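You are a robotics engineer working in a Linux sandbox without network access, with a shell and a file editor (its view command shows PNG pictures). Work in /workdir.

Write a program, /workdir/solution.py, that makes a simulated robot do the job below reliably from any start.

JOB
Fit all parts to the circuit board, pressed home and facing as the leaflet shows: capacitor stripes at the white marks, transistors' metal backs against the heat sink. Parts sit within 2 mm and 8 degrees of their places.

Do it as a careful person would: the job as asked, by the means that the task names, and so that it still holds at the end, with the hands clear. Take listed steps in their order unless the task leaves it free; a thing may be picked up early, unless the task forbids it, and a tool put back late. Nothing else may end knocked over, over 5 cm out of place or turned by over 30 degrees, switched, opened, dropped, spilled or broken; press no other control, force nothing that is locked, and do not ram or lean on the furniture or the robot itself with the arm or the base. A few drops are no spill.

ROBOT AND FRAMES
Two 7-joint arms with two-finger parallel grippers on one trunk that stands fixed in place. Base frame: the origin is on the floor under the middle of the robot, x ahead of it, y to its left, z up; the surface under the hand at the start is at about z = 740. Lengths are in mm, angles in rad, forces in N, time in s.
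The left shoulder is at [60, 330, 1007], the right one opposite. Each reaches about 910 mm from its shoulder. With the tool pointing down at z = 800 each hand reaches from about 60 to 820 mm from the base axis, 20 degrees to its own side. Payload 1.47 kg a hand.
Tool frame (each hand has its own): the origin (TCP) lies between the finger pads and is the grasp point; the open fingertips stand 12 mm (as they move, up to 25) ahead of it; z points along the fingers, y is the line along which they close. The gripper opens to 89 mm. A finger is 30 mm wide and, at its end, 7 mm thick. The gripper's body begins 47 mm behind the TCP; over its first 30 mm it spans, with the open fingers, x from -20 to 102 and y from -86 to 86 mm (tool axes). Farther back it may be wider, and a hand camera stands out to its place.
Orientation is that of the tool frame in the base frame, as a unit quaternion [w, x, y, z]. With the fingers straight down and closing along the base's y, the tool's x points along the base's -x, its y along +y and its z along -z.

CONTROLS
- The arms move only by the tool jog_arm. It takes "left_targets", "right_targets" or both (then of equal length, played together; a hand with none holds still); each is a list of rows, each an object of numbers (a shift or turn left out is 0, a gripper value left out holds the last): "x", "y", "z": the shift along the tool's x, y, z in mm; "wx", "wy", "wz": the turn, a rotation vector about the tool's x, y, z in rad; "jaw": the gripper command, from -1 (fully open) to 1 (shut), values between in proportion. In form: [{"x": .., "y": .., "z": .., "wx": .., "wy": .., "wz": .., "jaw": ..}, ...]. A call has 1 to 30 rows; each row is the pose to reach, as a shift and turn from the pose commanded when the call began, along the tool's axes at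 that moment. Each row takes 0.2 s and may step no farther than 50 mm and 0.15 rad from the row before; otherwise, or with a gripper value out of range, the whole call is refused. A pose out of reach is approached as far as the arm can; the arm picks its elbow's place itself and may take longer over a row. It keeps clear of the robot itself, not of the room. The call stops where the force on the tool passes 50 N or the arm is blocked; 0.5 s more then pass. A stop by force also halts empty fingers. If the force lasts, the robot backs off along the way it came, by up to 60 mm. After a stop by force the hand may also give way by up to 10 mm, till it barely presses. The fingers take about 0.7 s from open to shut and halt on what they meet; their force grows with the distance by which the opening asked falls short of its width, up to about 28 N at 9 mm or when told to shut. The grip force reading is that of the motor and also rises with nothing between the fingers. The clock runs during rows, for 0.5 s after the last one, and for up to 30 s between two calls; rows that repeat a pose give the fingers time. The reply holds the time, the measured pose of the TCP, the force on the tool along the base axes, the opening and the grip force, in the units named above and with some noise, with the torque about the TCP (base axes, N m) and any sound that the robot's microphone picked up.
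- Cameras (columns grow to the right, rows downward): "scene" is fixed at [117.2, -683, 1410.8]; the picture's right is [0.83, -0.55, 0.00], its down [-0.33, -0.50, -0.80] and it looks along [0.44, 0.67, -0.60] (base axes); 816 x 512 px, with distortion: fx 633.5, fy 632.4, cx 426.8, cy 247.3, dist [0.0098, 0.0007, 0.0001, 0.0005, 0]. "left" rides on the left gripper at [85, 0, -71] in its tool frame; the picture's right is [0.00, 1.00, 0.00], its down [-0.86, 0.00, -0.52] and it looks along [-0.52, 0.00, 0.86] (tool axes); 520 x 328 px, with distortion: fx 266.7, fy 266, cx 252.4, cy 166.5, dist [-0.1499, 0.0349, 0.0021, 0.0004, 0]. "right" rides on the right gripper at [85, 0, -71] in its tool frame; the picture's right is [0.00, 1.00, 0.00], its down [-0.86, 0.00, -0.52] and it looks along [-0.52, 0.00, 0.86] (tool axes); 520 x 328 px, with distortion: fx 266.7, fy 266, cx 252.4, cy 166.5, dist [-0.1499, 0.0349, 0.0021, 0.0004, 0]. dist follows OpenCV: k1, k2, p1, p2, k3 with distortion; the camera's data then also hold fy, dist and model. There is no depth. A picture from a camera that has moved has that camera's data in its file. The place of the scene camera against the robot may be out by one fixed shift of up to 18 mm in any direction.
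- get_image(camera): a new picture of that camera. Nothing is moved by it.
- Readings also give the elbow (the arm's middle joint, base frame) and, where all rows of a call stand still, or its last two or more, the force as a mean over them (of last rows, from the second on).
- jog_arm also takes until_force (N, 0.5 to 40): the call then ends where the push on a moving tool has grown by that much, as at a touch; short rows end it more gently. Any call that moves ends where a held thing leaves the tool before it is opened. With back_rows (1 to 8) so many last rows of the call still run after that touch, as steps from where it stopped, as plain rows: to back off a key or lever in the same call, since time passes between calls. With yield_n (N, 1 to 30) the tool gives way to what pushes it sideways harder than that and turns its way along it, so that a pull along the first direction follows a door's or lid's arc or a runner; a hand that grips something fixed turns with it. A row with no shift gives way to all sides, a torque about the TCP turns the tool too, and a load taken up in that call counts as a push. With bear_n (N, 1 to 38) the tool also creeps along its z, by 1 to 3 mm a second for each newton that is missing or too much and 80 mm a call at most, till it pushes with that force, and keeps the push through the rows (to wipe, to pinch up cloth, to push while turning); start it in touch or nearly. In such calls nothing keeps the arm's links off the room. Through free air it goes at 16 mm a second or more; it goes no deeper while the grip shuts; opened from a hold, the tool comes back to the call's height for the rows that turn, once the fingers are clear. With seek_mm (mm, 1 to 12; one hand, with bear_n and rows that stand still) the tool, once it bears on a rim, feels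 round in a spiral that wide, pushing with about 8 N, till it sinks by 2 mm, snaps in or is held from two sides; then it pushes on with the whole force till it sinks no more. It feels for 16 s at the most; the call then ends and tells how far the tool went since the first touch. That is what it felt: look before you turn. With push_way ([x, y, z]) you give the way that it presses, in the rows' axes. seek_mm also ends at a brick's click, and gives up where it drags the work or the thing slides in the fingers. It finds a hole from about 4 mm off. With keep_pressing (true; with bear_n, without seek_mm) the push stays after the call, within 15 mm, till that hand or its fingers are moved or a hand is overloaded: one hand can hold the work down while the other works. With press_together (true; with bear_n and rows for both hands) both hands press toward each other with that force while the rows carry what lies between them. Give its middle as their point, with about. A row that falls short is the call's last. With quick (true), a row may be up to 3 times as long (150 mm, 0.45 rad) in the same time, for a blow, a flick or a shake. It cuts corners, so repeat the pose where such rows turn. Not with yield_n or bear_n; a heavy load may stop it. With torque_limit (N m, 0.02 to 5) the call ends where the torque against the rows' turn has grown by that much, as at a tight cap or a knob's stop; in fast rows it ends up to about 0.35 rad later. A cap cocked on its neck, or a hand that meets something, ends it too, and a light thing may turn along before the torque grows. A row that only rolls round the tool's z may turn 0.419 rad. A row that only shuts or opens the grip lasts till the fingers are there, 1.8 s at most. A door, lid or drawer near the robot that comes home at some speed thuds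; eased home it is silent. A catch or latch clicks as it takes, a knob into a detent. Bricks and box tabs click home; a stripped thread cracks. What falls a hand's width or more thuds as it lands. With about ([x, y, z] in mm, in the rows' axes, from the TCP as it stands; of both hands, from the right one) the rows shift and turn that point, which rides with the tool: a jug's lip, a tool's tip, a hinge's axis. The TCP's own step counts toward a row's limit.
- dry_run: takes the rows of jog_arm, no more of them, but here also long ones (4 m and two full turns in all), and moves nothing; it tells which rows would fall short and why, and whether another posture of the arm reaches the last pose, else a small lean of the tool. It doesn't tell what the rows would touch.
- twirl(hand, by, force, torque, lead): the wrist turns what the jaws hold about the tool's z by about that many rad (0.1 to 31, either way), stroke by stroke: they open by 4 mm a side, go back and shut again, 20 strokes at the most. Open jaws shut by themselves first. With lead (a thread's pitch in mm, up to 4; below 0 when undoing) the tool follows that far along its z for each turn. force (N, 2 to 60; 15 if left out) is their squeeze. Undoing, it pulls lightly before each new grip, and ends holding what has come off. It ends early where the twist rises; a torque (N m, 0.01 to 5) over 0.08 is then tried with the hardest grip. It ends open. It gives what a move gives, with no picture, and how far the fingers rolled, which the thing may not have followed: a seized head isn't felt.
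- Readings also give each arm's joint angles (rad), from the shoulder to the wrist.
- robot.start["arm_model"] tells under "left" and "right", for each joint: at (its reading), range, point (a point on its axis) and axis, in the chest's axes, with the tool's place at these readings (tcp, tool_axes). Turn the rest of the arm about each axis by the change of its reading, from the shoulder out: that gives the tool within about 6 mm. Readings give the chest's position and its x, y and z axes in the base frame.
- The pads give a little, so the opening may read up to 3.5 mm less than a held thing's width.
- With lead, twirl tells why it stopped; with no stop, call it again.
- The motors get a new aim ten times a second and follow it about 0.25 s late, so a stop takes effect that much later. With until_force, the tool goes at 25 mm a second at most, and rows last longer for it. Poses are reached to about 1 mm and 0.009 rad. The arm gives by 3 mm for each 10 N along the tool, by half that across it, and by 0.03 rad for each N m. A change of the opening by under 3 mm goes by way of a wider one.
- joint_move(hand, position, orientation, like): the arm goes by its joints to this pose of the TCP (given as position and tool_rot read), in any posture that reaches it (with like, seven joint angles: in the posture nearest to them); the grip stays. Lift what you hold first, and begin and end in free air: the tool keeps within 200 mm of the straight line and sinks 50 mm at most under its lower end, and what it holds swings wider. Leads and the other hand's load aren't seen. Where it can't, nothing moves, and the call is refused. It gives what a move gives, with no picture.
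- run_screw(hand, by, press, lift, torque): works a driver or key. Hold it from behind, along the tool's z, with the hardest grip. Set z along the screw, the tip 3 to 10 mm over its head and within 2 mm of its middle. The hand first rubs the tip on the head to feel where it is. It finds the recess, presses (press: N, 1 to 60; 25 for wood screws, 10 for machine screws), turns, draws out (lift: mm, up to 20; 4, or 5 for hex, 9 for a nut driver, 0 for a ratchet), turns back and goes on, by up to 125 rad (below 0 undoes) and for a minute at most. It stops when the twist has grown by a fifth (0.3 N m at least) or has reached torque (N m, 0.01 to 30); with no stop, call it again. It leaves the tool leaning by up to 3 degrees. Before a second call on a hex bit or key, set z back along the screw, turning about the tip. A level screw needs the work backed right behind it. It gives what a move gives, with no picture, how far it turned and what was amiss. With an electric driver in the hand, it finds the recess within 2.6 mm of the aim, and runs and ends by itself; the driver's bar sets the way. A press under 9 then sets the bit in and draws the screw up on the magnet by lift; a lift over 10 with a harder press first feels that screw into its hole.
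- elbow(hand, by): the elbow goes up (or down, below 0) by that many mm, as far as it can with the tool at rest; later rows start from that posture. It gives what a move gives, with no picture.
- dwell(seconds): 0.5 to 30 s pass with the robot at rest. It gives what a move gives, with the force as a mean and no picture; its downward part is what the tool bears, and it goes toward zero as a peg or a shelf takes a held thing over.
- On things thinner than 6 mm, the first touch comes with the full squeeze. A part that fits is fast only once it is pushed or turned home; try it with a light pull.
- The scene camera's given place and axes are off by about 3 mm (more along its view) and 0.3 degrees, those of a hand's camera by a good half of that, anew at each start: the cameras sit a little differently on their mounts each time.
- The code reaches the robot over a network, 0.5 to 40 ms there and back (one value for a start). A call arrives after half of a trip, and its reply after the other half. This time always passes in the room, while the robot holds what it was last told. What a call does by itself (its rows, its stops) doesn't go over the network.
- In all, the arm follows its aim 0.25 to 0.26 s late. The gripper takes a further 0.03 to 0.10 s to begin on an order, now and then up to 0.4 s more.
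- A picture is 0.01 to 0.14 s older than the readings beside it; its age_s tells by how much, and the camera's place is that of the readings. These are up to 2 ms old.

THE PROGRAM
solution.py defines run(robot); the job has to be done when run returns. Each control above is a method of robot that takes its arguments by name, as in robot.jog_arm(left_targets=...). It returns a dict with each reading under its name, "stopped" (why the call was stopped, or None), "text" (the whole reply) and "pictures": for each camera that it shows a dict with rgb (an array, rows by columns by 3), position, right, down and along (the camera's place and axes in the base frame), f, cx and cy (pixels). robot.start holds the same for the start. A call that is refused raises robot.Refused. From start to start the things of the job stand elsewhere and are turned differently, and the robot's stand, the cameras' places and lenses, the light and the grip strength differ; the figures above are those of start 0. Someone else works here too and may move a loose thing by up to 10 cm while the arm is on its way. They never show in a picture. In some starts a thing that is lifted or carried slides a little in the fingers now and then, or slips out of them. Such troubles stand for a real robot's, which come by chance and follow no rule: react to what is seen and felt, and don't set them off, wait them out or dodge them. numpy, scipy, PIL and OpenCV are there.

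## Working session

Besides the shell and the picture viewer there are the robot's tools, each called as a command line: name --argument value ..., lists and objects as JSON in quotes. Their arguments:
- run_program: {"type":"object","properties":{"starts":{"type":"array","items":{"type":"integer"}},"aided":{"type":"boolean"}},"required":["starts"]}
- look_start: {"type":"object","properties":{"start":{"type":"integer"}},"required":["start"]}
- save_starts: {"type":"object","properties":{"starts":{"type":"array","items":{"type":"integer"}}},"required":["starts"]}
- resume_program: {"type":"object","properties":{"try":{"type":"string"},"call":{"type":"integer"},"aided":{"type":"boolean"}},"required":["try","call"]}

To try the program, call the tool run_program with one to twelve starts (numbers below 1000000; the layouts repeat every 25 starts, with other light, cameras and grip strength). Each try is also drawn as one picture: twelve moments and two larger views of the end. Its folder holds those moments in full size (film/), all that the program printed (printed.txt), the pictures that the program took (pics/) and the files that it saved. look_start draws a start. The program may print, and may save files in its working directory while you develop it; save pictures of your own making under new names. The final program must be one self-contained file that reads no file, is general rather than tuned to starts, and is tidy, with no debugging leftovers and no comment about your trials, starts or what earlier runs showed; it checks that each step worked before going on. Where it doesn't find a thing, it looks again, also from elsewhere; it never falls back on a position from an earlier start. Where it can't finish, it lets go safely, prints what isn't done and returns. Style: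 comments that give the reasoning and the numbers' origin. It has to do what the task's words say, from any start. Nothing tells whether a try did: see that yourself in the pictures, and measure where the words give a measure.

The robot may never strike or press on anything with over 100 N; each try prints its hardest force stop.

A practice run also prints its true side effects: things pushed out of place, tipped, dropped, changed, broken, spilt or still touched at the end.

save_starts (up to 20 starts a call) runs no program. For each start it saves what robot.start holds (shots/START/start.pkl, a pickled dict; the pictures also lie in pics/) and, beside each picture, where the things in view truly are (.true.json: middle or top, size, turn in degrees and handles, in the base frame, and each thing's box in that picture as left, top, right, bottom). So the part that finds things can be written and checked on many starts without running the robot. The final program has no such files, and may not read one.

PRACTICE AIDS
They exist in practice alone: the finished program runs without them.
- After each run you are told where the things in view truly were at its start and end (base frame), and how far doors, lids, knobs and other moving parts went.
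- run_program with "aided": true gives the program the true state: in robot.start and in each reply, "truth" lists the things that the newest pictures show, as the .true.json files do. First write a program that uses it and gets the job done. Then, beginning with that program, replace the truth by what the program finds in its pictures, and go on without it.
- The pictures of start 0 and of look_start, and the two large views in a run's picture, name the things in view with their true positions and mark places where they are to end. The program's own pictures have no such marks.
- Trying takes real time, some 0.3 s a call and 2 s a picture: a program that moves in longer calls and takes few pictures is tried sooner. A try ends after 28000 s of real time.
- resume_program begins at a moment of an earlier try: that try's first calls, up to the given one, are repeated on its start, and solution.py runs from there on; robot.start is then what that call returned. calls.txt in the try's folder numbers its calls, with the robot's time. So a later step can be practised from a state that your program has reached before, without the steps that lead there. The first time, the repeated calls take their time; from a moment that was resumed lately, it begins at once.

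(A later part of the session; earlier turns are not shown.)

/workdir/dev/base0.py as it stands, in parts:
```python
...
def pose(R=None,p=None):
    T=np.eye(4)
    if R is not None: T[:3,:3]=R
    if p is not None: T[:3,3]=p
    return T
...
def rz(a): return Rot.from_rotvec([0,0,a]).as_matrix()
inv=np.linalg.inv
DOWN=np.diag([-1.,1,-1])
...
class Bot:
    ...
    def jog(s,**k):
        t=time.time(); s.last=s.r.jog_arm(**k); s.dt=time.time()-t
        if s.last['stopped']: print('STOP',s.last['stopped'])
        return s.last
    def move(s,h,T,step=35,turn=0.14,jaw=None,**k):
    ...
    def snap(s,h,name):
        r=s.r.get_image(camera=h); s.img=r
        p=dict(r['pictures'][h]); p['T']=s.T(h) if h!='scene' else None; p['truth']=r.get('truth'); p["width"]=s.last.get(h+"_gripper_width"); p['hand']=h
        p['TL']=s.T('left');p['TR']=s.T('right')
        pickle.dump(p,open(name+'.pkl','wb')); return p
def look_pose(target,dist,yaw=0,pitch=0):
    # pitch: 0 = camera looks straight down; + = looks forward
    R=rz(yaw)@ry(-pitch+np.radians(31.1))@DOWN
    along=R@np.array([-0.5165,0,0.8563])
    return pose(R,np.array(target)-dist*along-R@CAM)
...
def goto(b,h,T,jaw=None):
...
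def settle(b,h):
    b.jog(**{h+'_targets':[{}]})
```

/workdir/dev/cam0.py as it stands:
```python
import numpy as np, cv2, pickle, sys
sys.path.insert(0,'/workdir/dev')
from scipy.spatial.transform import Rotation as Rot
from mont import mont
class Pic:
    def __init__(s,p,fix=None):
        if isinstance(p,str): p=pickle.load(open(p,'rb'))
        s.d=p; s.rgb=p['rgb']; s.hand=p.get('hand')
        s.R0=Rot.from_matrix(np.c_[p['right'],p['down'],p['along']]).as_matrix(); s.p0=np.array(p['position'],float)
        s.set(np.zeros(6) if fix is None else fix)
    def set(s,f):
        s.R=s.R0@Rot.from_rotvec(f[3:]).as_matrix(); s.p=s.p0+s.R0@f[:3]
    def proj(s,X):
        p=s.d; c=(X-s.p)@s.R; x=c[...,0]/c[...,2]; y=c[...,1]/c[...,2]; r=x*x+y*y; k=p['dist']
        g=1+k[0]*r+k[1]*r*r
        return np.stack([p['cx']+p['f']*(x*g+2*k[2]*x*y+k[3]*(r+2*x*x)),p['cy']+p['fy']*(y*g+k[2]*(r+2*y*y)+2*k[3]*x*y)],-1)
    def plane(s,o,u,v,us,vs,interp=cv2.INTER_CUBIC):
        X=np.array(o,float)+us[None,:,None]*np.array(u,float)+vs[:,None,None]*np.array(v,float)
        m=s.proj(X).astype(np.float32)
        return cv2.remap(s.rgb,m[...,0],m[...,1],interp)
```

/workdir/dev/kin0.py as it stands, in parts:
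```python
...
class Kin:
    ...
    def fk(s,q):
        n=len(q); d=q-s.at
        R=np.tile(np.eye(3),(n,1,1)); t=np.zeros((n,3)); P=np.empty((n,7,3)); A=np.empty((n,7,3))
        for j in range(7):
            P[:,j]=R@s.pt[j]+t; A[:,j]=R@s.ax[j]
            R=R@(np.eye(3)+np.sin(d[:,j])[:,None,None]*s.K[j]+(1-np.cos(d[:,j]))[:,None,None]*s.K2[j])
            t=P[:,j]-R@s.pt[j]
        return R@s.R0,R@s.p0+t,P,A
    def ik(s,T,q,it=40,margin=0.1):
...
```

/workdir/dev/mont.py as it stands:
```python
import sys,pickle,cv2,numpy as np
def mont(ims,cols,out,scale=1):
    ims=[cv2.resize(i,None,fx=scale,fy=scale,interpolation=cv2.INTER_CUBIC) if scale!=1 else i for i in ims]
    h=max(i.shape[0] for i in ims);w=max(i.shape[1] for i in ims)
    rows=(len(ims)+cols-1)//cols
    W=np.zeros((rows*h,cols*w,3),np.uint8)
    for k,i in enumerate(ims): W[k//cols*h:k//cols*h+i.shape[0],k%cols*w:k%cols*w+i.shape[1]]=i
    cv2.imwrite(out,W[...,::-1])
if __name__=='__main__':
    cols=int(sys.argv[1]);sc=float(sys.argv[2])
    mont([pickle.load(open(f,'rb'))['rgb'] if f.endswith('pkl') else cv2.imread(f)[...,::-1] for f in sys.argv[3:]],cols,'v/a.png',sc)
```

View /workdir/v/a.png

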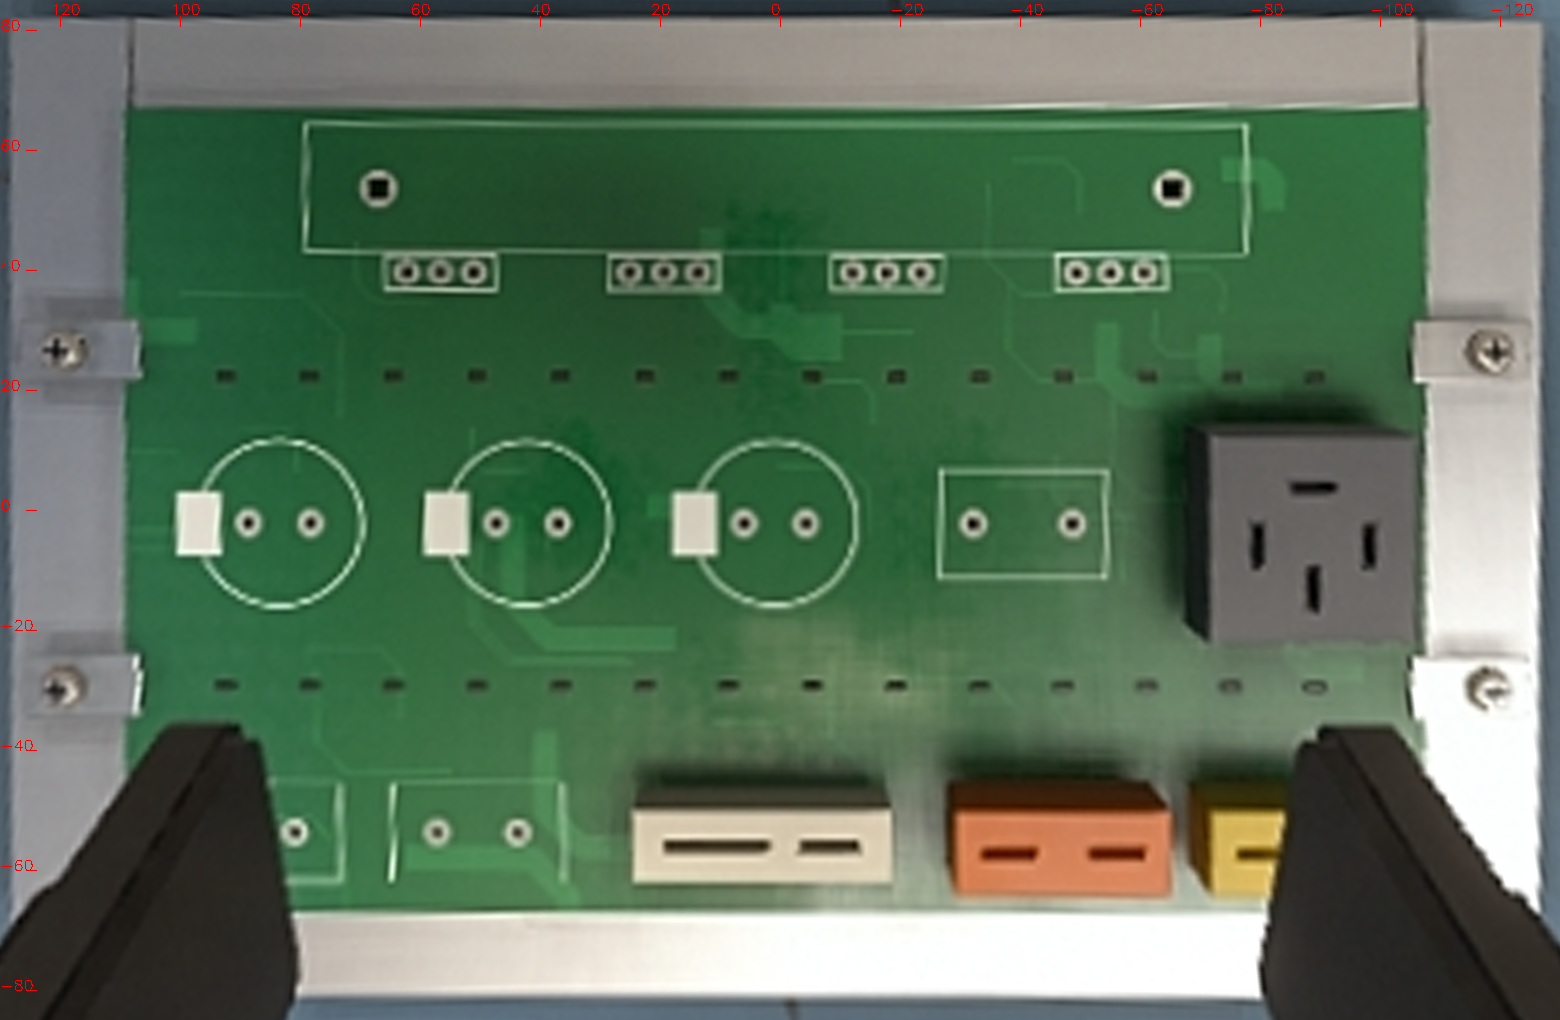

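```bash
cd /workdir; cat > dev/ba0.py <<'E'
import sys,glob; sys.path.insert(0,'/workdir/dev')
from cam0 import *
from scipy.optimize import least_squares
RINGS=[(52,64,3),(52,-64,3)]+[(38.5,y+d,2.1) for y in (54,18,-18,-54) for d in (5.45,0,-5.45)]+[(-2,y+d,2.2) for y in (80,40,0) for d in (5,-5)]+[(-2,-40+d,2.3) for d in (8,-8)]+[(-52,y+d,2.3) for y in (80,48) for d in (6.5,-6.5)]
RINGS=np.array(RINGS,float)
def find(p,X,r,rad):
    st=0.125;us=np.arange(-rad-r-1,rad+r+1.01,st)
    im=p.plane(X,[1,0,0],[0,1,0],us,us).astype(np.float32)[...,[0,2]].mean(2)
    t=np.arange(-r-0.5,r+0.51,st); d=np.hypot(*np.meshgrid(t,t)); tp=cv2.GaussianBlur((0.25+0.75*(d<r)-1.0*(d<r*0.5)).astype(np.float32),(0,0),0.3/st)
    m=cv2.matchTemplate(im,tp,cv2.TM_CCOEFF_NORMED); _,v,_,(i,j)=cv2.minMaxLoc(m)
    if v<0.7 or min(i,j)==0 or max(i,j)==len(m)-1: return None
    di=(m[j,i-1]-m[j,i+1])/(2*(m[j,i-1]+m[j,i+1]-2*v)); dj=(m[j-1,i]-m[j+1,i])/(2*(m[j-1,i]+m[j+1,i]-2*v))
    return p.proj(X+np.array([us[0]-t[0]+(i+di)*st,us[0]-t[0]+(j+dj)*st,0]))
def calib(run,c,verbose=True):
    pics=[Pic(f) for f in sorted(glob.glob(run+'/b_*.pkl'))]
    x=np.r_[np.zeros(12),768.6,(RINGS[:,:2]+c).ravel()]
    def pts(x): return np.c_[x[13:].reshape(-1,2),np.full(len(RINGS),x[12])]
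    for rad in (2.5,1.5,1):
        obs=[]
        for k,p in enumerate(pics):
            p.set(x[:6] if p.hand=='left' else x[6:12])
            o=[(i,find(p,X,RINGS[i,2],rad)) for i,X in enumerate(pts(x))]; o=[a for a in o if a[1] is not None]
            obs.append((np.array([a[0] for a in o],int),np.array([a[1] for a in o]).reshape(-1,2)))
        def res(x):
            r=[]
            for p,(i,u) in zip(pics,obs):
                p.set(x[:6] if p.hand=='left' else x[6:12]); r.append((p.proj(pts(x)[i])-u).ravel())
            return np.concatenate(r)
        s=least_squares(res,x,loss='soft_l1',f_scale=0.3,x_scale='jac'); x=s.x
        if verbose: print(len(s.fun)//2,s.fun.std(),np.median(abs(s.fun)))
    if verbose:
        print(x[:3].round(2),np.degrees(x[3:6]).round(2),x[6:9].round(2),np.degrees(x[9:12]).round(2),x[12])
        print((x[13:].reshape(-1,2)-c).round(2).tolist())
        k=0
        for p,(i,u) in zip(pics,obs):
            r=s.fun[k:k+2*len(i)].reshape(-1,2);k+=2*len(i); print(p.hand,len(i),r.mean(0).round(2),r.std(0).round(2),end=' | ')
    return {'left':x[:6],'right':x[6:12]},x
if __name__=='__main__':
    for run,c in (('runs/006_start5',[545,-39]),('runs/006_start10',[445,-39])):
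        f,x=calib(run,np.array(c)); pickle.dump(f,open(run+'/fix.pkl','wb')); print()
E
python3 dev/ba0.py
```

```text
366 1.0158149785396278 0.5118415574187054
383 0.9737244917963732 0.5234146462939293
331 0.8906003852399397 0.3414701400689921
[-2.09  2.93 -5.89] [0.61 0.91 0.06] [ 0.49 -0.21 -0.7 ] [-0.09 -0.19 -0.26] 770.1266792264954
[[52.84, 65.37], [53.15, -62.66], [39.25, 60.72], [39.29, 55.29], [39.3, 49.82], [39.39, 24.65], [39.39, 19.18], [39.39, 13.68], [39.47, -11.39], [39.5, -16.85], [39.48, -22.33], [39.65, -47.3], [39.62, -52.7], [39.67, -58.17], [-1.52, 86.16], [-1.42, 76.1], [-1.33, 46.09], [-1.31, 36.1], [-1.26, 6.07], [-1.18, -3.88], [-1.1, -30.96], [-1.02, -46.86], [-51.89, 91.51], [-52.0, 78.33], [-51.72, 55.37], [-51.69, 42.37]]
left 21 [-1.59  0.01] [0.56 0.23] | left 20 [-1.73 -0.1 ] [1.13 0.42] | left 25 [-0.42  0.1 ] [0.64 0.34] | left 22 [ 1.09 -1.42] [0.51 0.78] | left 21 [1.79 0.13] [0.8  0.27] | left 5 [-0.67  1.59] [0.33 0.31] | left 19 [1.72 0.89] [0.81 0.79] | left 21 [-0.29 -0.37] [0.7  0.42] | right 22 [-0.01  0.5 ] [0.08 0.23] | right 26 [0.22 0.23] [0.11 0.3 ] | right 25 [0.13 0.07] [0.22 0.25] | right 26 [ 0.08 -0.15] [0.32 0.13] | right 14 [-0.11 -0.3 ] [0.34 0.26] | right 20 [-0.74  0.37] [0.34 0.14] | right 22 [-0.44 -0.42] [0.17 0.22] | right 22 [ 0.33 -0.23] [0.2  0.23] | 
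263 0.9923851267704772 0.24754035155207532
238 0.6340959426228143 0.1407372561673128
220 0.2904741497422442 0.10088977629857965
[-0.85 -0.62  1.89] [-0.13  0.06  0.18] [ 0.14 -1.88  2.13] [-0.51  0.09  0.07] 768.3005299628528
[[52.27, 64.88], [52.17, -63.03], [38.7, 60.34], [38.71, 54.92], [38.72, 49.49], [38.63, 24.43], [38.64, 18.97], [38.63, 13.51], [38.58, -11.53], [38.58, -16.99], [38.59, -22.5], [38.64, -47.56], [38.64, -53.0], [38.58, -58.42], [-1.65, 85.92], [-1.66, 75.95], [-1.71, 45.98], [-1.73, 36.04], [-1.76, 6.03], [-1.78, -3.95], [-1.8, -30.98], [-1.81, -46.96], [-53.3, 90.07], [-51.36, 75.95], [-51.65, 55.56], [-51.68, 42.52]]
left 14 [-0.15  0.14] [0.05 0.12] | left 22 [0.11 0.01] [0.1  0.06] | left 23 [0.15 0.08] [0.05 0.08] | left 20 [-0.02  0.07] [0.09 0.08] | left 10 [-0.22 -0.01] [0.13 0.1 ] | left 13 [-0.05 -0.08] [0.13 0.07] | left 13 [-0.11 -0.05] [0.07 0.09] | left 21 [ 0.   -0.17] [0.11 0.11] | right 18 [ 0.16 -0.07] [0.04 0.06] | right 23 [-0.02 -0.06] [0.07 0.08] | right 23 [-0.08 -0.09] [0.17 0.06] | right 1 [ 0.58 -0.17] [0. 0.] | right 5 [0.67 1.42] [0.14 0.48] | right 1 [1.12 0.11] [0. 0.] | right 2 [1.3  0.72] [1.24 1.06] | right 11 [-0.5   0.44] [0.06 0.12] | 
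```

```bash
cd /workdir; python3 - <<'E'
import re
s=open('dev/ba0.py').read()
s=s.replace("(-52,y+d,2.3) for y in (80,48)","(-52,y+d,2.3) for y in (84,48)")
s=s.replace("def calib(","""def shift(p,P):
    st=0.5;c=P.mean(0);us=np.arange(-110,110,st)
    im=p.plane(c,[1,0,0],[0,1,0],us,us).astype(np.float32)[...,[0,2]].mean(2)
    im=np.clip(im-cv2.medianBlur(im.astype(np.uint8),21),0,60)
    tp=np.zeros_like(im)
    for X,r in zip(P,RINGS[:,2]):
        d=np.hypot(us[None]-(X-c)[0],us[:,None]-(X-c)[1]); tp[(d<r)&(d>r*0.5)]=1; tp[d<r*0.5]=-1;tp[(d>r)&(d<r+1)&(tp==0)]=-0.4
    m=cv2.matchTemplate(im,tp[16:-16,16:-16],cv2.TM_CCORR); _,v,_,(i,j)=cv2.minMaxLoc(m)
    return np.array([(i-16)*st,(j-16)*st,0])
def calib(""")
s=s.replace("enumerate(pts(x))]","enumerate(pts(x)+(shift(p,pts(x)) if rad>2 else 0))]").replace("for rad in (2.5,1.5,1)","for rad in (2.01,1.5,1)")
open('dev/ba0.py','w').write(s)
E
python3 dev/ba0.py
```

```text
389 0.9913994591115547 0.532949605401754
379 0.9919892871196957 0.45281038063500034
324 0.7827859396948196 0.21091461649560017
[-3.3   3.59 -6.55] [0.83 1.27 0.18] [ 0.07 -0.75 -1.01] [-0.27 -0.1  -0.24] 770.2857339241197
[[53.0, 65.54], [53.32, -62.6], [39.42, 60.89], [39.44, 55.44], [39.44, 49.97], [39.5, 24.8], [39.51, 19.31], [39.51, 13.81], [39.62, -11.19], [39.66, -16.63], [39.63, -22.11], [39.75, -47.17], [39.76, -52.63], [39.76, -58.08], [-1.33, 86.39], [-1.25, 76.3], [-1.21, 46.24], [-1.19, 36.25], [-1.06, 6.27], [-1.03, -3.72], [-0.89, -30.76], [-0.83, -46.75], [-51.29, 91.74], [-51.57, 78.64], [-51.28, 55.68], [-51.26, 42.67]]
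left 19 [-1.77  0.13] [0.5  0.26] | left 15 [-1.21 -0.29] [0.72 0.59] | left 25 [-0.42  0.09] [0.67 0.41] | left 18 [ 1.2  -1.15] [0.82 0.78] | left 20 [1.98 0.19] [1.09 0.28] | left 1 [-1.49  1.46] [0. 0.] | left 12 [1.32 0.84] [0.73 0.9 ] | left 21 [-0.25 -0.46] [0.96 0.44] | right 23 [-0.07  0.23] [0.07 0.18] | right 26 [0.18 0.09] [0.08 0.11] | right 25 [ 0.12 -0.04] [0.13 0.13] | right 26 [-0.01 -0.04] [0.15 0.06] | right 17 [-0.19 -0.1 ] [0.23 0.12] | right 25 [-0.27  0.19] [0.23 0.11] | right 26 [-0.18 -0.25] [0.09 0.11] | right 25 [ 0.3  -0.05] [0.15 0.16] | 
290 0.90679598081847 0.29037284406781083
264 0.8505553788940623 0.17369638254758968
233 0.24230632740440083 0.09748949492598058
[-0.9  -0.55  1.85] [-0.11  0.07  0.19] [ 0.18 -1.79  2.09] [-0.48  0.07  0.07] 768.3506295119164
[[52.26, 64.89], [52.16, -63.02], [38.7, 60.36], [38.72, 54.94], [38.71, 49.51], [38.64, 24.45], [38.63, 18.98], [38.63, 13.53], [38.57, -11.52], [38.58, -16.98], [38.58, -22.49], [38.64, -47.55], [38.64, -52.99], [38.57, -58.41], [-1.65, 85.93], [-1.66, 75.96], [-1.71, 46.0], [-1.73, 36.05], [-1.76, 6.04], [-1.78, -3.95], [-1.8, -30.97], [-1.81, -46.95], [-51.53, 91.51], [-51.54, 78.53], [-51.65, 55.56], [-51.67, 42.53]]
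left 15 [-0.15  0.13] [0.07 0.13] | left 24 [ 0.11 -0.  ] [0.08 0.06] | left 25 [0.15 0.07] [0.05 0.08] | left 22 [0.   0.05] [0.09 0.08] | left 13 [-0.23 -0.  ] [0.14 0.11] | left 13 [-0.03 -0.04] [0.12 0.07] | left 15 [-0.09 -0.02] [0.07 0.09] | left 23 [-0.01 -0.16] [0.11 0.11] | right 18 [ 0.18 -0.06] [0.04 0.06] | right 26 [-0.   -0.06] [0.06 0.08] | right 23 [-0.06 -0.09] [0.16 0.06] | right 0 [nan nan] [nan nan] | right 5 [0.71 1.48] [0.14 0.47] | right 0 [nan nan] [nan nan] | right 0 [nan nan] [nan nan] | right 11 [-0.48  0.48] [0.06 0.12] | /workdir/dev/ba0.py:45: RuntimeWarning: Mean of empty slice.
  r=s.fun[k:k+2*len(i)].reshape(-1,2);k+=2*len(i); print(p.hand,len(i),r.mean(0).round(2),r.std(0).round(2),end=' | ')
numpy/_core/_methods.py:136: RuntimeWarning: invalid value encountered in divide
  ret = um.true_divide(
numpy/_core/_methods.py:222: RuntimeWarning: Degrees of freedom <= 0 for slice
  ret = _var(a, axis=axis, dtype=dtype, out=out, ddof=ddof,
numpy/_core/_methods.py:180: RuntimeWarning: invalid value encountered in divide
  arrmean = um.true_divide(arrmean, div, out=arrmean,
numpy/_core/_methods.py:211: RuntimeWarning: invalid value encountered in divide
  ret = um.true_divide(
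```

```bash
cd /workdir; sed -i 's/(38.5,y+d/(38.35,y+d/' dev/ba0.py; cat > dev/pnp0.py <<'E'
from ba0 import *
np.set_printoptions(suppress=True,linewidth=160)
def pnp(p,c):
    P=np.c_[RINGS[:,:2]+c,np.full(len(RINGS),768.6)]
    f=np.zeros(6);p.set(f)
    for it in range(4):
        sh=shift(p,P) if it==0 else 0
        o=[(i,find(p,X+sh,RINGS[i,2],2.2 if it<2 else 1)) for i,X in enumerate(P)]; o=[a for a in o if a[1] is not None]
        i=np.array([a[0] for a in o]);u=np.array([a[1] for a in o])
        def res(f): p.set(f); return (p.proj(P[i])-u).ravel()
        s=least_squares(res,f,loss='soft_l1',f_scale=0.2,x_scale=[1,1,1,.005,.005,.005]); f=s.x; p.set(f)
    return f,i,u,s.fun
if __name__=='__main__':
  for run,c in (('runs/006_start5',[545,-39]),('runs/006_start10',[445,-39])):
    out=[]
    for fn in sorted(glob.glob(run+'/b_*.pkl')):
        p=Pic(fn); f,i,u,r=pnp(p,np.array(c)); out.append((fn,i,u))
        P=np.r_[c,768.6]; cam=(P-p.p)@p.R; Pw=p.p0+p.R0@cam
        print(fn[-11:],len(i),r.std().round(2),f[:3].round(2),np.degrees(f[3:]).round(2),'board seen at',(Pw-P).round(2),'in cam',((Pw-P)@p.R0).round(2), 'age',p.d['age_s'])
    pickle.dump(out,open(run+'/obs.pkl','wb'))
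E
cd dev; ln -s ../runs runs; python3 pnp0.py
```

```text
b_left0.pkl 25 0.07 [ 0.64  2.34 -1.48] [0.36 0.03 0.04] board seen at [ 0.77  0.73 -1.67] in cam [-0.73 -1.09  1.48] age 0.035
b_left1.pkl 26 0.07 [ 0.59  1.54 -1.59] [0.14 0.1  0.02] board seen at [ 0.62  0.87 -1.95] in cam [-0.87 -1.17  1.68] age 0.024
b_left2.pkl 25 0.07 [ 0.68  2.01 -1.5 ] [0.24 0.03 0.01] board seen at [ 0.84  0.77 -1.8 ] in cam [-0.76 -1.33  1.47] age 0.037
b_left3.pkl 26 0.1 [ 1.76  0.66 -1.79] [ 0.1  -0.19 -0.01] board seen at [-1.16  0.15 -1.82] in cam [-1.15 -0.33  1.8 ] age 0.047
b_left4.pkl 21 0.09 [ 1.01  0.64 -1.95] [ 0.06  0.11 -0.02] board seen at [-1.39 -1.1  -1.66] in cam [-1.38 -0.42  1.95] age 0.03
b_left5.pkl 26 0.11 [ 1.16  1.52 -1.28] [0.05 0.14 0.01] board seen at [ 1.62 -0.58 -1.78] in cam [-1.62 -1.37  1.28] age 0.016
b_left6.pkl 26 0.1 [ 2.16  2.01 -1.63] [ 0.45 -0.11 -0.06] board seen at [-0.39 -1.76 -1.7 ] in cam [-1.79 -0.52  1.63] age 0.038
b_left7.pkl 21 0.08 [ 0.17  0.96 -2.01] [0.09 0.17 0.02] board seen at [-1.07 -0.1  -1.95] in cam [-0.74 -0.66  2.  ] age 0.041
_right0.pkl 23 0.13 [1.38 0.79 1.08] [-0.07 -0.13 -0.06] board seen at [1.24 0.93 0.84] in cam [-0.92 -1.04 -1.07] age 0.032
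_right1.pkl 26 0.08 [ 1.38 -0.2   1.25] [-0.23 -0.06 -0.06] board seen at [0.72 1.22 1.13] in cam [-1.22 -0.36 -1.29] age 0.021
_right2.pkl 25 0.07 [1.36 0.21 1.24] [-0.16 -0.13 -0.07] board seen at [1.01 1.02 0.87] in cam [-1.02 -0.71 -1.13] age 0.044
_right3.pkl 26 0.09 [ 1.38 -2.15  0.73] [-0.26 -0.17 -0.04] board seen at [0.82 1.24 0.86] in cam [-0.82  1.32 -0.72] age 0.037
_right4.pkl 16 0.11 [ 0.4  -3.29 -0.49] [-0.39  0.08 -0.01] board seen at [0.67 1.74 1.04] in cam [-0.68  1.96  0.52] age 0.05
_right5.pkl 25 0.1 [-1.02 -0.32  1.12] [-0.27 -0.15 -0.12] board seen at [1.51 1.03 0.7 ] in cam [ 1.51 -0.57 -1.11] age 0.039
_right6.pkl 26 0.11 [-1.57 -2.22  0.37] [-0.08  0.07 -0.03] board seen at [1.19 1.78 1.1 ] in cam [ 1.35  1.96 -0.37] age 0.032
_right7.pkl 25 0.07 [ 1.67 -2.08  0.1 ] [-0.3  -0.01 -0.03] board seen at [0.69 1.69 0.76] in cam [-1.64  1.1  -0.07] age 0.048
b_left0.pkl 16 0.09 [0.52 0.77 1.77] [ 0.15 -0.08  0.16] board seen at [0.62 0.24 1.68] in cam [-0.24 -0.28 -1.77] age 0.043
b_left1.pkl 24 0.07 [0.02 0.16 1.59] [-0.    0.11  0.12] board seen at [0.71 0.31 1.35] in cam [-0.31 -0.28 -1.49] age 0.042
b_left2.pkl 25 0.07 [0.32 0.12 1.71] [0.01 0.04 0.14] board seen at [0.49 0.41 1.67] in cam [-0.41  0.02 -1.74] age 0.027
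b_left3.pkl 22 0.07 [-0.61  0.68  1.72] [-0.07 -0.1   0.13] board seen at [0.92 1.07 1.62] in cam [ 0.93 -0.9  -1.72] age 0.043
b_left4.pkl 13 0.07 [-1.21  0.2   1.9 ] [-0.19  0.03  0.11] board seen at [1.1  1.96 0.7 ] in cam [ 1.11 -0.85 -1.89] age 0.05
b_left5.pkl 13 0.09 [-1.57 -1.39  0.88] [-0.14  0.36  0.21] board seen at [-0.41  0.42  1.21] in cam [ 0.41  0.95 -0.87] age 0.026
b_left6.pkl 15 0.06 [-1.73 -0.1   1.55] [-0.02 -0.01  0.07] board seen at [-0.03  1.87  1.43] in cam [ 1.77  0.03 -1.55] age 0.054
b_left7.pkl 23 0.07 [-0.59  0.19  1.88] [-0.14  0.12  0.13] board seen at [1.29 1.14 1.02] in cam [ 0.21 -0.65 -1.87] age 0.024
_right0.pkl 17 0.06 [ 1.69 -0.95  1.99] [-0.31 -0.03  0.02] board seen at [0.5  1.57 1.93] in cam [-1.57 -0.11 -1.99] age 0.023
_right1.pkl 25 0.09 [ 1.43 -1.08  1.85] [-0.35 -0.02 -0.02] board seen at [0.42 1.38 1.81] in cam [-1.37  0.14 -1.86] age 0.038
_right2.pkl 23 0.07 [ 1.87 -0.88  2.13] [-0.22 -0.16 -0.01] board seen at [0.32 1.42 1.97] in cam [-1.43  0.28 -1.98] age 0.04
_right3.pkl 18 0.07 [1.78 0.79 2.18] [-0.24 -0.05 -0.02] board seen at [ 1.62 -1.78  2.02] in cam [-1.62 -1.58 -2.18] age 0.022
_right4.pkl 5 0.07 [ 1.2  -0.87  1.98] [-0.29 -0.05 -0.07] board seen at [ 1.03 -1.51  1.27] in cam [-1.02 -0.14 -1.96] age 0.025
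_right5.pkl 15 0.08 [ 3.19 -1.53  1.69] [-0.4  -0.18 -0.08] board seen at [-2.61  0.61  1.57] in cam [-2.61  0.22 -1.67] age 0.031
_right6.pkl 12 0.05 [2.97 0.07 2.12] [-0.3  -0.16 -0.03] board seen at [-0.96 -2.87  1.53] in cam [-2.44 -1.03 -2.11] age 0.045
_right7.pkl 11 0.07 [ 1.14 -1.38  1.67] [-0.33 -0.06 -0.02] board seen at [1.26 0.01 1.46] in cam [-0.94  0.31 -1.65] age 0.045
```

```bash
cd /workdir/dev; cat > ba1.py <<'E'
from ba0 import *
np.set_printoptions(suppress=True,linewidth=160)
for run,c in (('runs/006_start5',[545,-39]),('runs/006_start10',[445,-39])):
  obs=pickle.load(open(run+'/obs.pkl','rb')); fix={}
  for h in ('left','right'):
    O=[(Pic(f),i,u) for f,i,u in obs if h in f]
    def res(x):
        P=Rot.from_rotvec([0,0,x[9]/200]).apply(np.c_[RINGS[:,:2],np.zeros(len(RINGS))])+np.r_[c,768.6]+x[6:9]
        r=[]
        for p,i,u in O:
            p.set(np.r_[x[:3],x[3:6]/200]); r.append((p.proj(P[i])-u).ravel())
        return np.concatenate(r)
    x=np.zeros(10)
    for it in range(4):
        r=res(x);J=np.array([(res(x+1e-3*e)-r)/1e-3 for e in np.eye(10)]).T; x=x-np.linalg.lstsq(J,r,rcond=None)[0]
    r=res(x); fix[h]=np.r_[x[:3],x[3:6]/200]
    print(h,r.std().round(3),x[:3].round(2),np.degrees(x[3:6]/200).round(2),'board',x[6:9].round(2),np.degrees(x[9]/200).round(3))
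    k=0
    for p,i,u in O:
        a=r[k:k+2*len(i)].reshape(-1,2);k+=2*len(i); print(a.mean(0).round(2),end=' ')
    print()
  pickle.dump(fix,open(run+'/fix.pkl','wb'))
E
python3 ba1.py
```

```text
left 0.147 [ 1.19  1.62 -1.79] [ 0.21  0.06 -0.09] board [ 0.24 -0.57  0.13] 0.104
[-0.11 -0.03] [0.14 0.02] [-0.01  0.04] [-0.03 -0.03] [0.27 0.01] [0.03 0.06] [-0.15 -0.05] [-0.12 -0.03] 
right 0.161 [-0.09 -0.82 -0.93] [-0.29 -0.08 -0.19] board [1.17 1.39 1.74] 0.123
[-0.15  0.09] [ 0.18 -0.11] [-0.08 -0.07] [-0.05  0.1 ] [-0.19  0.05] [-0.03  0.02] [ 0.01 -0.09] [0.22 0.05] 
left 0.134 [-0.94 -0.4   1.52] [-0.09  0.08  0.18] board [0.3  1.05 0.01] -0.045
[-0.19  0.08] [ 0.03 -0.03] [0.17 0.  ] [ 0.06 -0.07] [-0.19  0.11] [-0.04  0.06] [-0.02  0.04] [-0.01 -0.07] 
right 0.177 [ 1.92  0.23 -0.04] [-0.3   0.03  0.08] board [-0.64 -0.56  2.19] -0.112
[ 0.16 -0.12] [-0.12  0.02] [-0.02  0.02] [0.31 0.02] [-0.47  0.14] [-0.03  0.16] [ 0.08 -0.06] [-0.24 -0.15] 
```

```bash
cd /workdir/dev; cat > ba2.py <<'E'
from ba0 import *
from kin0 import Kin
np.set_printoptions(suppress=True,linewidth=160)
for run,c,s in (('runs/006_start5',[545,-39],5),('runs/006_start10',[445,-39],10)):
  st=pickle.load(open(f'../shots/{s}/start.pkl','rb'))
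  obs=pickle.load(open(run+'/obs.pkl','rb')); O=[]
  for f,i,u in obs:
    p=Pic(f);h=p.hand;k=Kin(st,h)
    q,e=k.ik(p.d['T'][None],np.array([[0,0.2 if h=='right' else -0.2,0,1.3,0,1,0.]]),60,0.02)
    R,t,P,A=k.fk(q); O.append((p,i,u,P[0],A[0],p.R0.copy(),p.p0.copy()))
  for mode in ('joints','base'):
    def res(x):
        P=Rot.from_rotvec([0,0,x[3]/200]).apply(np.c_[RINGS[:,:2],np.zeros(len(RINGS))])+np.r_[c,768.6]+x[:3]
        r=[]
        for p,i,u,Pj,A,R0,p0 in O:
            y=x[4:17] if p.hand=='left' else x[17:]
            if mode=='joints':
                dq=y[6:]/500; w=dq@A; v=dq@np.cross(A,p0-Pj)
            else:
                w=y[9:12]/500; v=y[6:9]+np.cross(w,p0-Pj[0])
            p.R0=Rot.from_rotvec(w).as_matrix()@R0; p.p0=p0+v
            p.set(np.r_[y[:3],y[3:6]/200]); r.append((p.proj(P[i])-u).ravel())
        return np.concatenate(r+[x*0.1])
    x=np.zeros(30)
    for it in range(4):
        r=res(x);J=np.array([(res(x+1e-3*e)-r)/1e-3 for e in np.eye(30)]).T; x=x-np.linalg.lstsq(J,r,rcond=None)[0]
    r=res(x); print(mode,r.std().round(3),x[:4].round(2),'\n',x[4:17].round(2),'\n',x[17:].round(2))
    k=0
    for p,i,u,*_ in O:
        a=r[k:k+2*len(i)].reshape(-1,2);k+=2*len(i); print(a.mean(0).round(2),end='')
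    print()
E
python3 ba2.py
```

```text
joints 0.153 [ 1.33  0.59 -0.01  0.51] 
 [ 1.31  1.64 -1.78  0.75  0.09 -0.05 -1.39  0.3   0.03 -0.27  0.15 -0.12 -0.16] 
 [-0.06 -0.91 -0.82 -1.1  -0.33 -0.62  0.65  1.8  -1.28 -0.45  0.16 -0.23 -0.78]
[-0.11 -0.03][ 0.12 -0.09][-0.03  0.14][ 0.08 -0.01][ 0.18 -0.  ][0.05 0.05][-0.14 -0.05][-0.16 -0.  ][-0.12  0.08][0.13 0.02][-0.05 -0.16][-0.08  0.05][-0.16  0.02][-0.03 -0.01][ 0.02 -0.05][0.21 0.07]
base 0.151 [0.45 0.19 0.55 0.43] 
 [ 1.25  1.64 -1.77  0.77  0.16 -0.33  0.25  0.87  0.39 -0.63  0.39  0.2  -0.  ] 
 [-0.06 -0.84 -0.95 -1.05 -0.3  -0.67 -0.69 -1.06 -0.94 -0.34  0.06  0.02  0.  ]
[-0.11 -0.02][0.13 0.02][-0.02  0.03][-0.03 -0.02][0.27 0.02][0.04 0.06][-0.14 -0.05][-0.13 -0.04][-0.15  0.08][ 0.17 -0.1 ][-0.08 -0.06][-0.05  0.1 ][-0.18  0.04][-0.03  0.02][ 0.02 -0.09][0.22 0.05]
joints 0.143 [-0.76  0.01  0.23 -0.31] 
 [-1.25 -0.39  1.33 -0.44  0.55  0.12  1.33 -0.    0.12 -0.03 -0.14  0.05 -0.56] 
 [ 1.8   0.23 -0.05 -1.12  0.18  0.07 -1.14  3.32  1.42 -1.66  0.35 -0.22  0.3 ]
[-0.21  0.02][0.03 0.07][ 0.15 -0.13][ 0.05 -0.04][-0.15  0.12][0.06 0.12][-0.1   0.01][ 0.01 -0.04][ 0.14 -0.11][-0.08 -0.09][-0.    0.13][-0.02  0.12][0.01 0.04][-0.01  0.08][ 0.09 -0.12][-0.06 -0.11]
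base 0.149 [-0.37  0.1   0.76 -0.33] 
 [-0.89 -0.35  1.54 -0.26  0.21  0.61 -0.09 -0.36  0.82 -0.56  0.55 -0.42 -0.  ] 
 [ 1.85  0.28  0.03 -0.99  0.18  0.27  0.45  0.27 -1.57  0.67  0.25  0.09  0.  ]
[-0.18  0.09][ 0.02 -0.04][ 0.16 -0.  ][ 0.06 -0.06][-0.18  0.12][-0.03  0.04][-0.    0.04][-0.01 -0.07][ 0.16 -0.1 ][-0.09  0.01][-0.01  0.01][0.31 0.03][-0.48  0.17][-0.03  0.14][ 0.04 -0.07][-0.24 -0.14]
```

```bash
cd /workdir; cat > dev/crops.py <<'E'
from cam0 import *
import glob
def crop(f,R=26,n=400,z=None):
    import os
    run=os.path.dirname(f); p=Pic(f); p.set(pickle.load(open(run+'/fix.pkl','rb'))[p.hand])
    a=os.path.basename(f).split('_'); c=min((np.array(t['centre']) for t in p.d['truth']),key=lambda c:abs(c[0]-int(a[2]))+abs(c[1]-int(a[3])))
    d=(c-p.p)/np.linalg.norm(c-p.p); u=np.cross(d,[0,0,1]);u/=np.linalg.norm(u); v=np.cross(d,u)
    t=np.linspace(-R,R,n); return p.plane(c,u,v,t,t)
if __name__=='__main__':
    fs=[f for g in sys.argv[2:] for f in sorted(glob.glob(g))]
    mont([crop(f,float(sys.argv[1])) for f in fs],4,'/workdir/v/a.png')
E
python3 dev/crops.py 24 'runs/006_start5/p_transistor_540_1[49]*' 'runs/006_start5/p_card*' 'runs/006_start10/p_relay*'
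```

```text
(no output)
```

View /workdir/v/a.png

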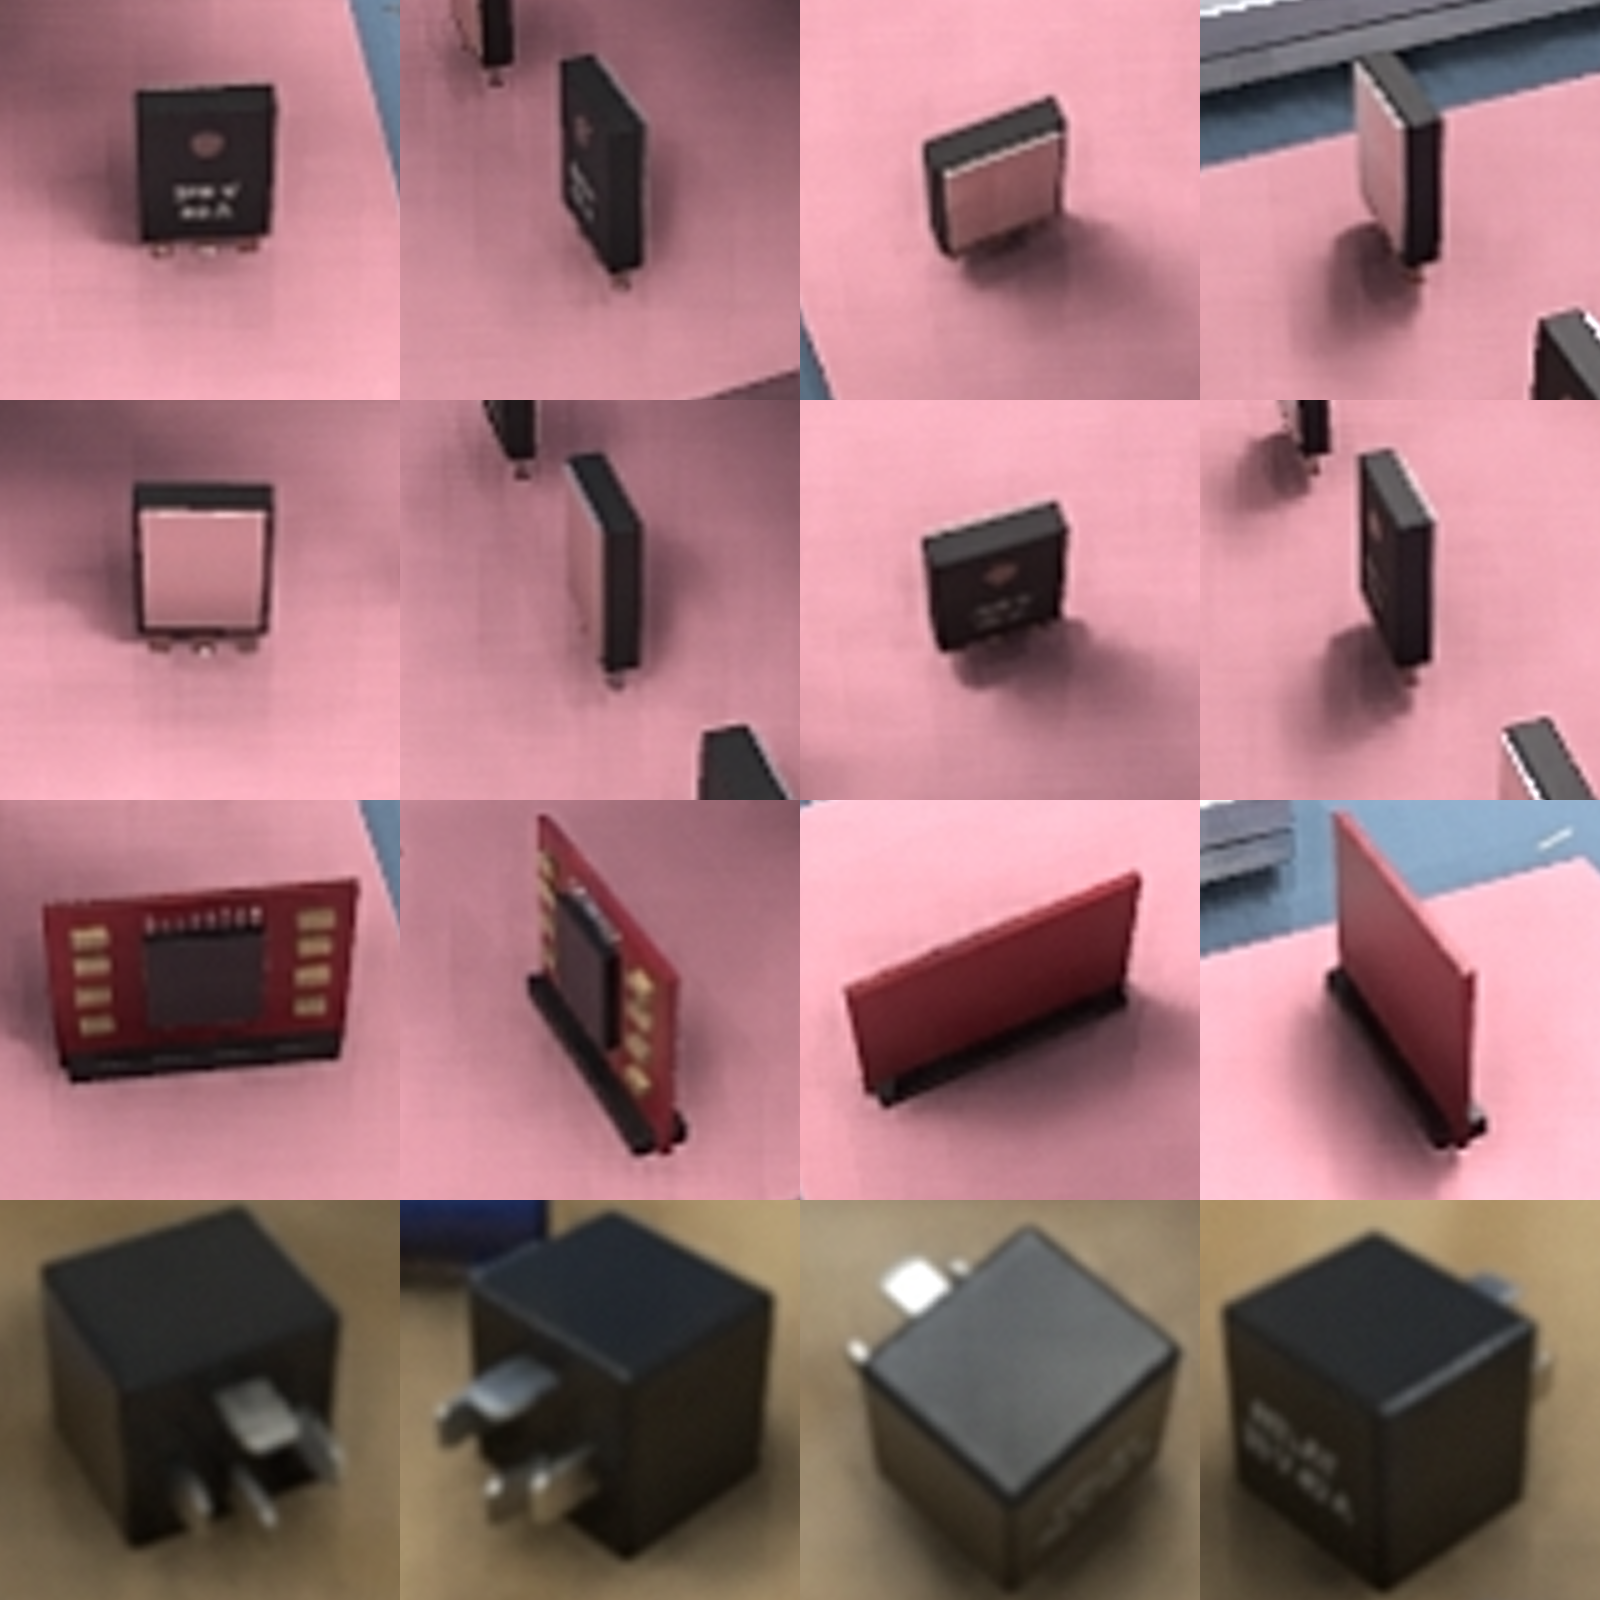

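```bash
cd /workdir; cat >> dev/base0.py <<'E'
def err(b,h,T):
    D=inv(b.T(h))@T; return np.linalg.norm(D[:3,3]),np.linalg.norm(Rot.from_matrix(D[:3,:3]).as_rotvec())
def fine(b,h,T,tol=0.15,n=4,v=False):
    for i in range(n):
        e=err(b,h,T)
        if v: print('   fine',(b.T(h)[:3,3]-T[:3,3]).round(1),round(e[1],4))
        if e[0]<tol and e[1]<0.004: break
        D=inv(b.T(h))@T; r=dict(zip(('x','y','z','wx','wy','wz'),map(float,np.r_[D[:3,3],Rot.from_matrix(D[:3,:3]).as_rotvec()])))
        b.jog(**{h+'_targets':[r,r]})
def jaw(b,h,w):
    r=b.jog(**{h+'_targets':[{'jaw':float(1-2*w/89)}]}); return r[h+'_gripper_width']
def st(b,h):
    r=b.last; return f"t{r['time_s']} p{r[h+'_position']} F{r[h+'_force']} M{r[h+'_moment']} w{r[h+'_gripper_width']} g{r[h+'_grip_force']} "+' '.join(l for l in r['text'].split('\n') if 'sound' in l or 'hear' in l)
def tru(b,name,near):
    t=[t for t in b.last['truth'] if name in t['name']]
    if not t: return None
    t=min(t,key=lambda t:np.linalg.norm(np.array(t['centre'])-near)); return t['centre'],t['yaw'],t['tilt']
E
cat > solution.py <<'E'
import sys; sys.path.insert(0,'/workdir/dev')
from base0 import *
def run(robot):
    b=Bot(robot); h='left'; o=np.array([0.24,-0.57,0.13])
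    goto(b,'right',pose(rz(np.pi)@DOWN,[350,-400,1000]))
    R=rz(np.pi/2)@DOWN
    jaw(b,h,25)
    goto(b,h,pose(R,o+[540,142,860]))
    T=pose(R,o+[540,142,799]); b.move(h,T,step=20); fine(b,h,T,v=True)
    jaw(b,h,0); print('grip',st(b,h))
    for i in range(3):
        b.move(h,b.T(h)@pose(None,[0,0,-3])); print('lift',st(b,h))
    b.move(h,pose(R,[540,142,900])); print(st(b,h)); b.snap(h,'own0')
    # inspection
    for i,yaw in enumerate([np.pi/2,np.pi,-np.pi/2]):
        goto(b,h,pose(rz(yaw)@DOWN,[450,60,950]))
        if i==0: goto(b,'right',look_pose([450,60,935],190,np.pi/2,np.pi/2))
        settle(b,h); b.snap('right',f'insp{i}')
    goto(b,'right',look_pose([450,60,1040],300,np.pi/2,np.pi/2))
    for i,yaw in enumerate([-np.pi/2,np.pi]):
        goto(b,h,pose(rz(yaw)@DOWN,[450,60,950])); settle(b,h); b.snap('right',f'grip{i}')
    goto(b,'right',pose(rz(np.pi)@DOWN,[350,-400,1000]))
    P=o+[545+38.35,15,768.6+44+3]
    goto(b,h,pose(R,P+[0,0,50])); b.move(h,pose(R,P),step=20)
    for d in ([2,0],[1.5,0],[1,0],[0.5,0],[0,2],[0,1.5],[0,1],[0,.5],[0,0]):
        T=pose(R,P+[*d,0]); fine(b,h,T); e=b.T(h)[:3,3]-P
        r=b.jog(left_targets=[{'z':float(z)} for z in np.arange(1,9)],until_force=4); print(d,e.round(1),st(b,h))
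        if d!=[0,0]: b.move(h,b.T(h)@pose(None,[0,0,b.T(h)[2,3]-P[2]]))
    for i in range(8):
        r=b.jog(left_targets=[{'z':1},{'z':2},{'z':2},{'z':2}]); print('push',st(b,h),tru(b,'trans',P))
        if r['left_force'][2]>22: break
    print(r['text'][-300:])
    for i in range(5):
        r=b.jog(left_targets=[{'z':-1},{'z':-2},{'z':-2},{'z':-2}]); print('pull',st(b,h),tru(b,'trans',P))
E
```

```text
(no output)
```

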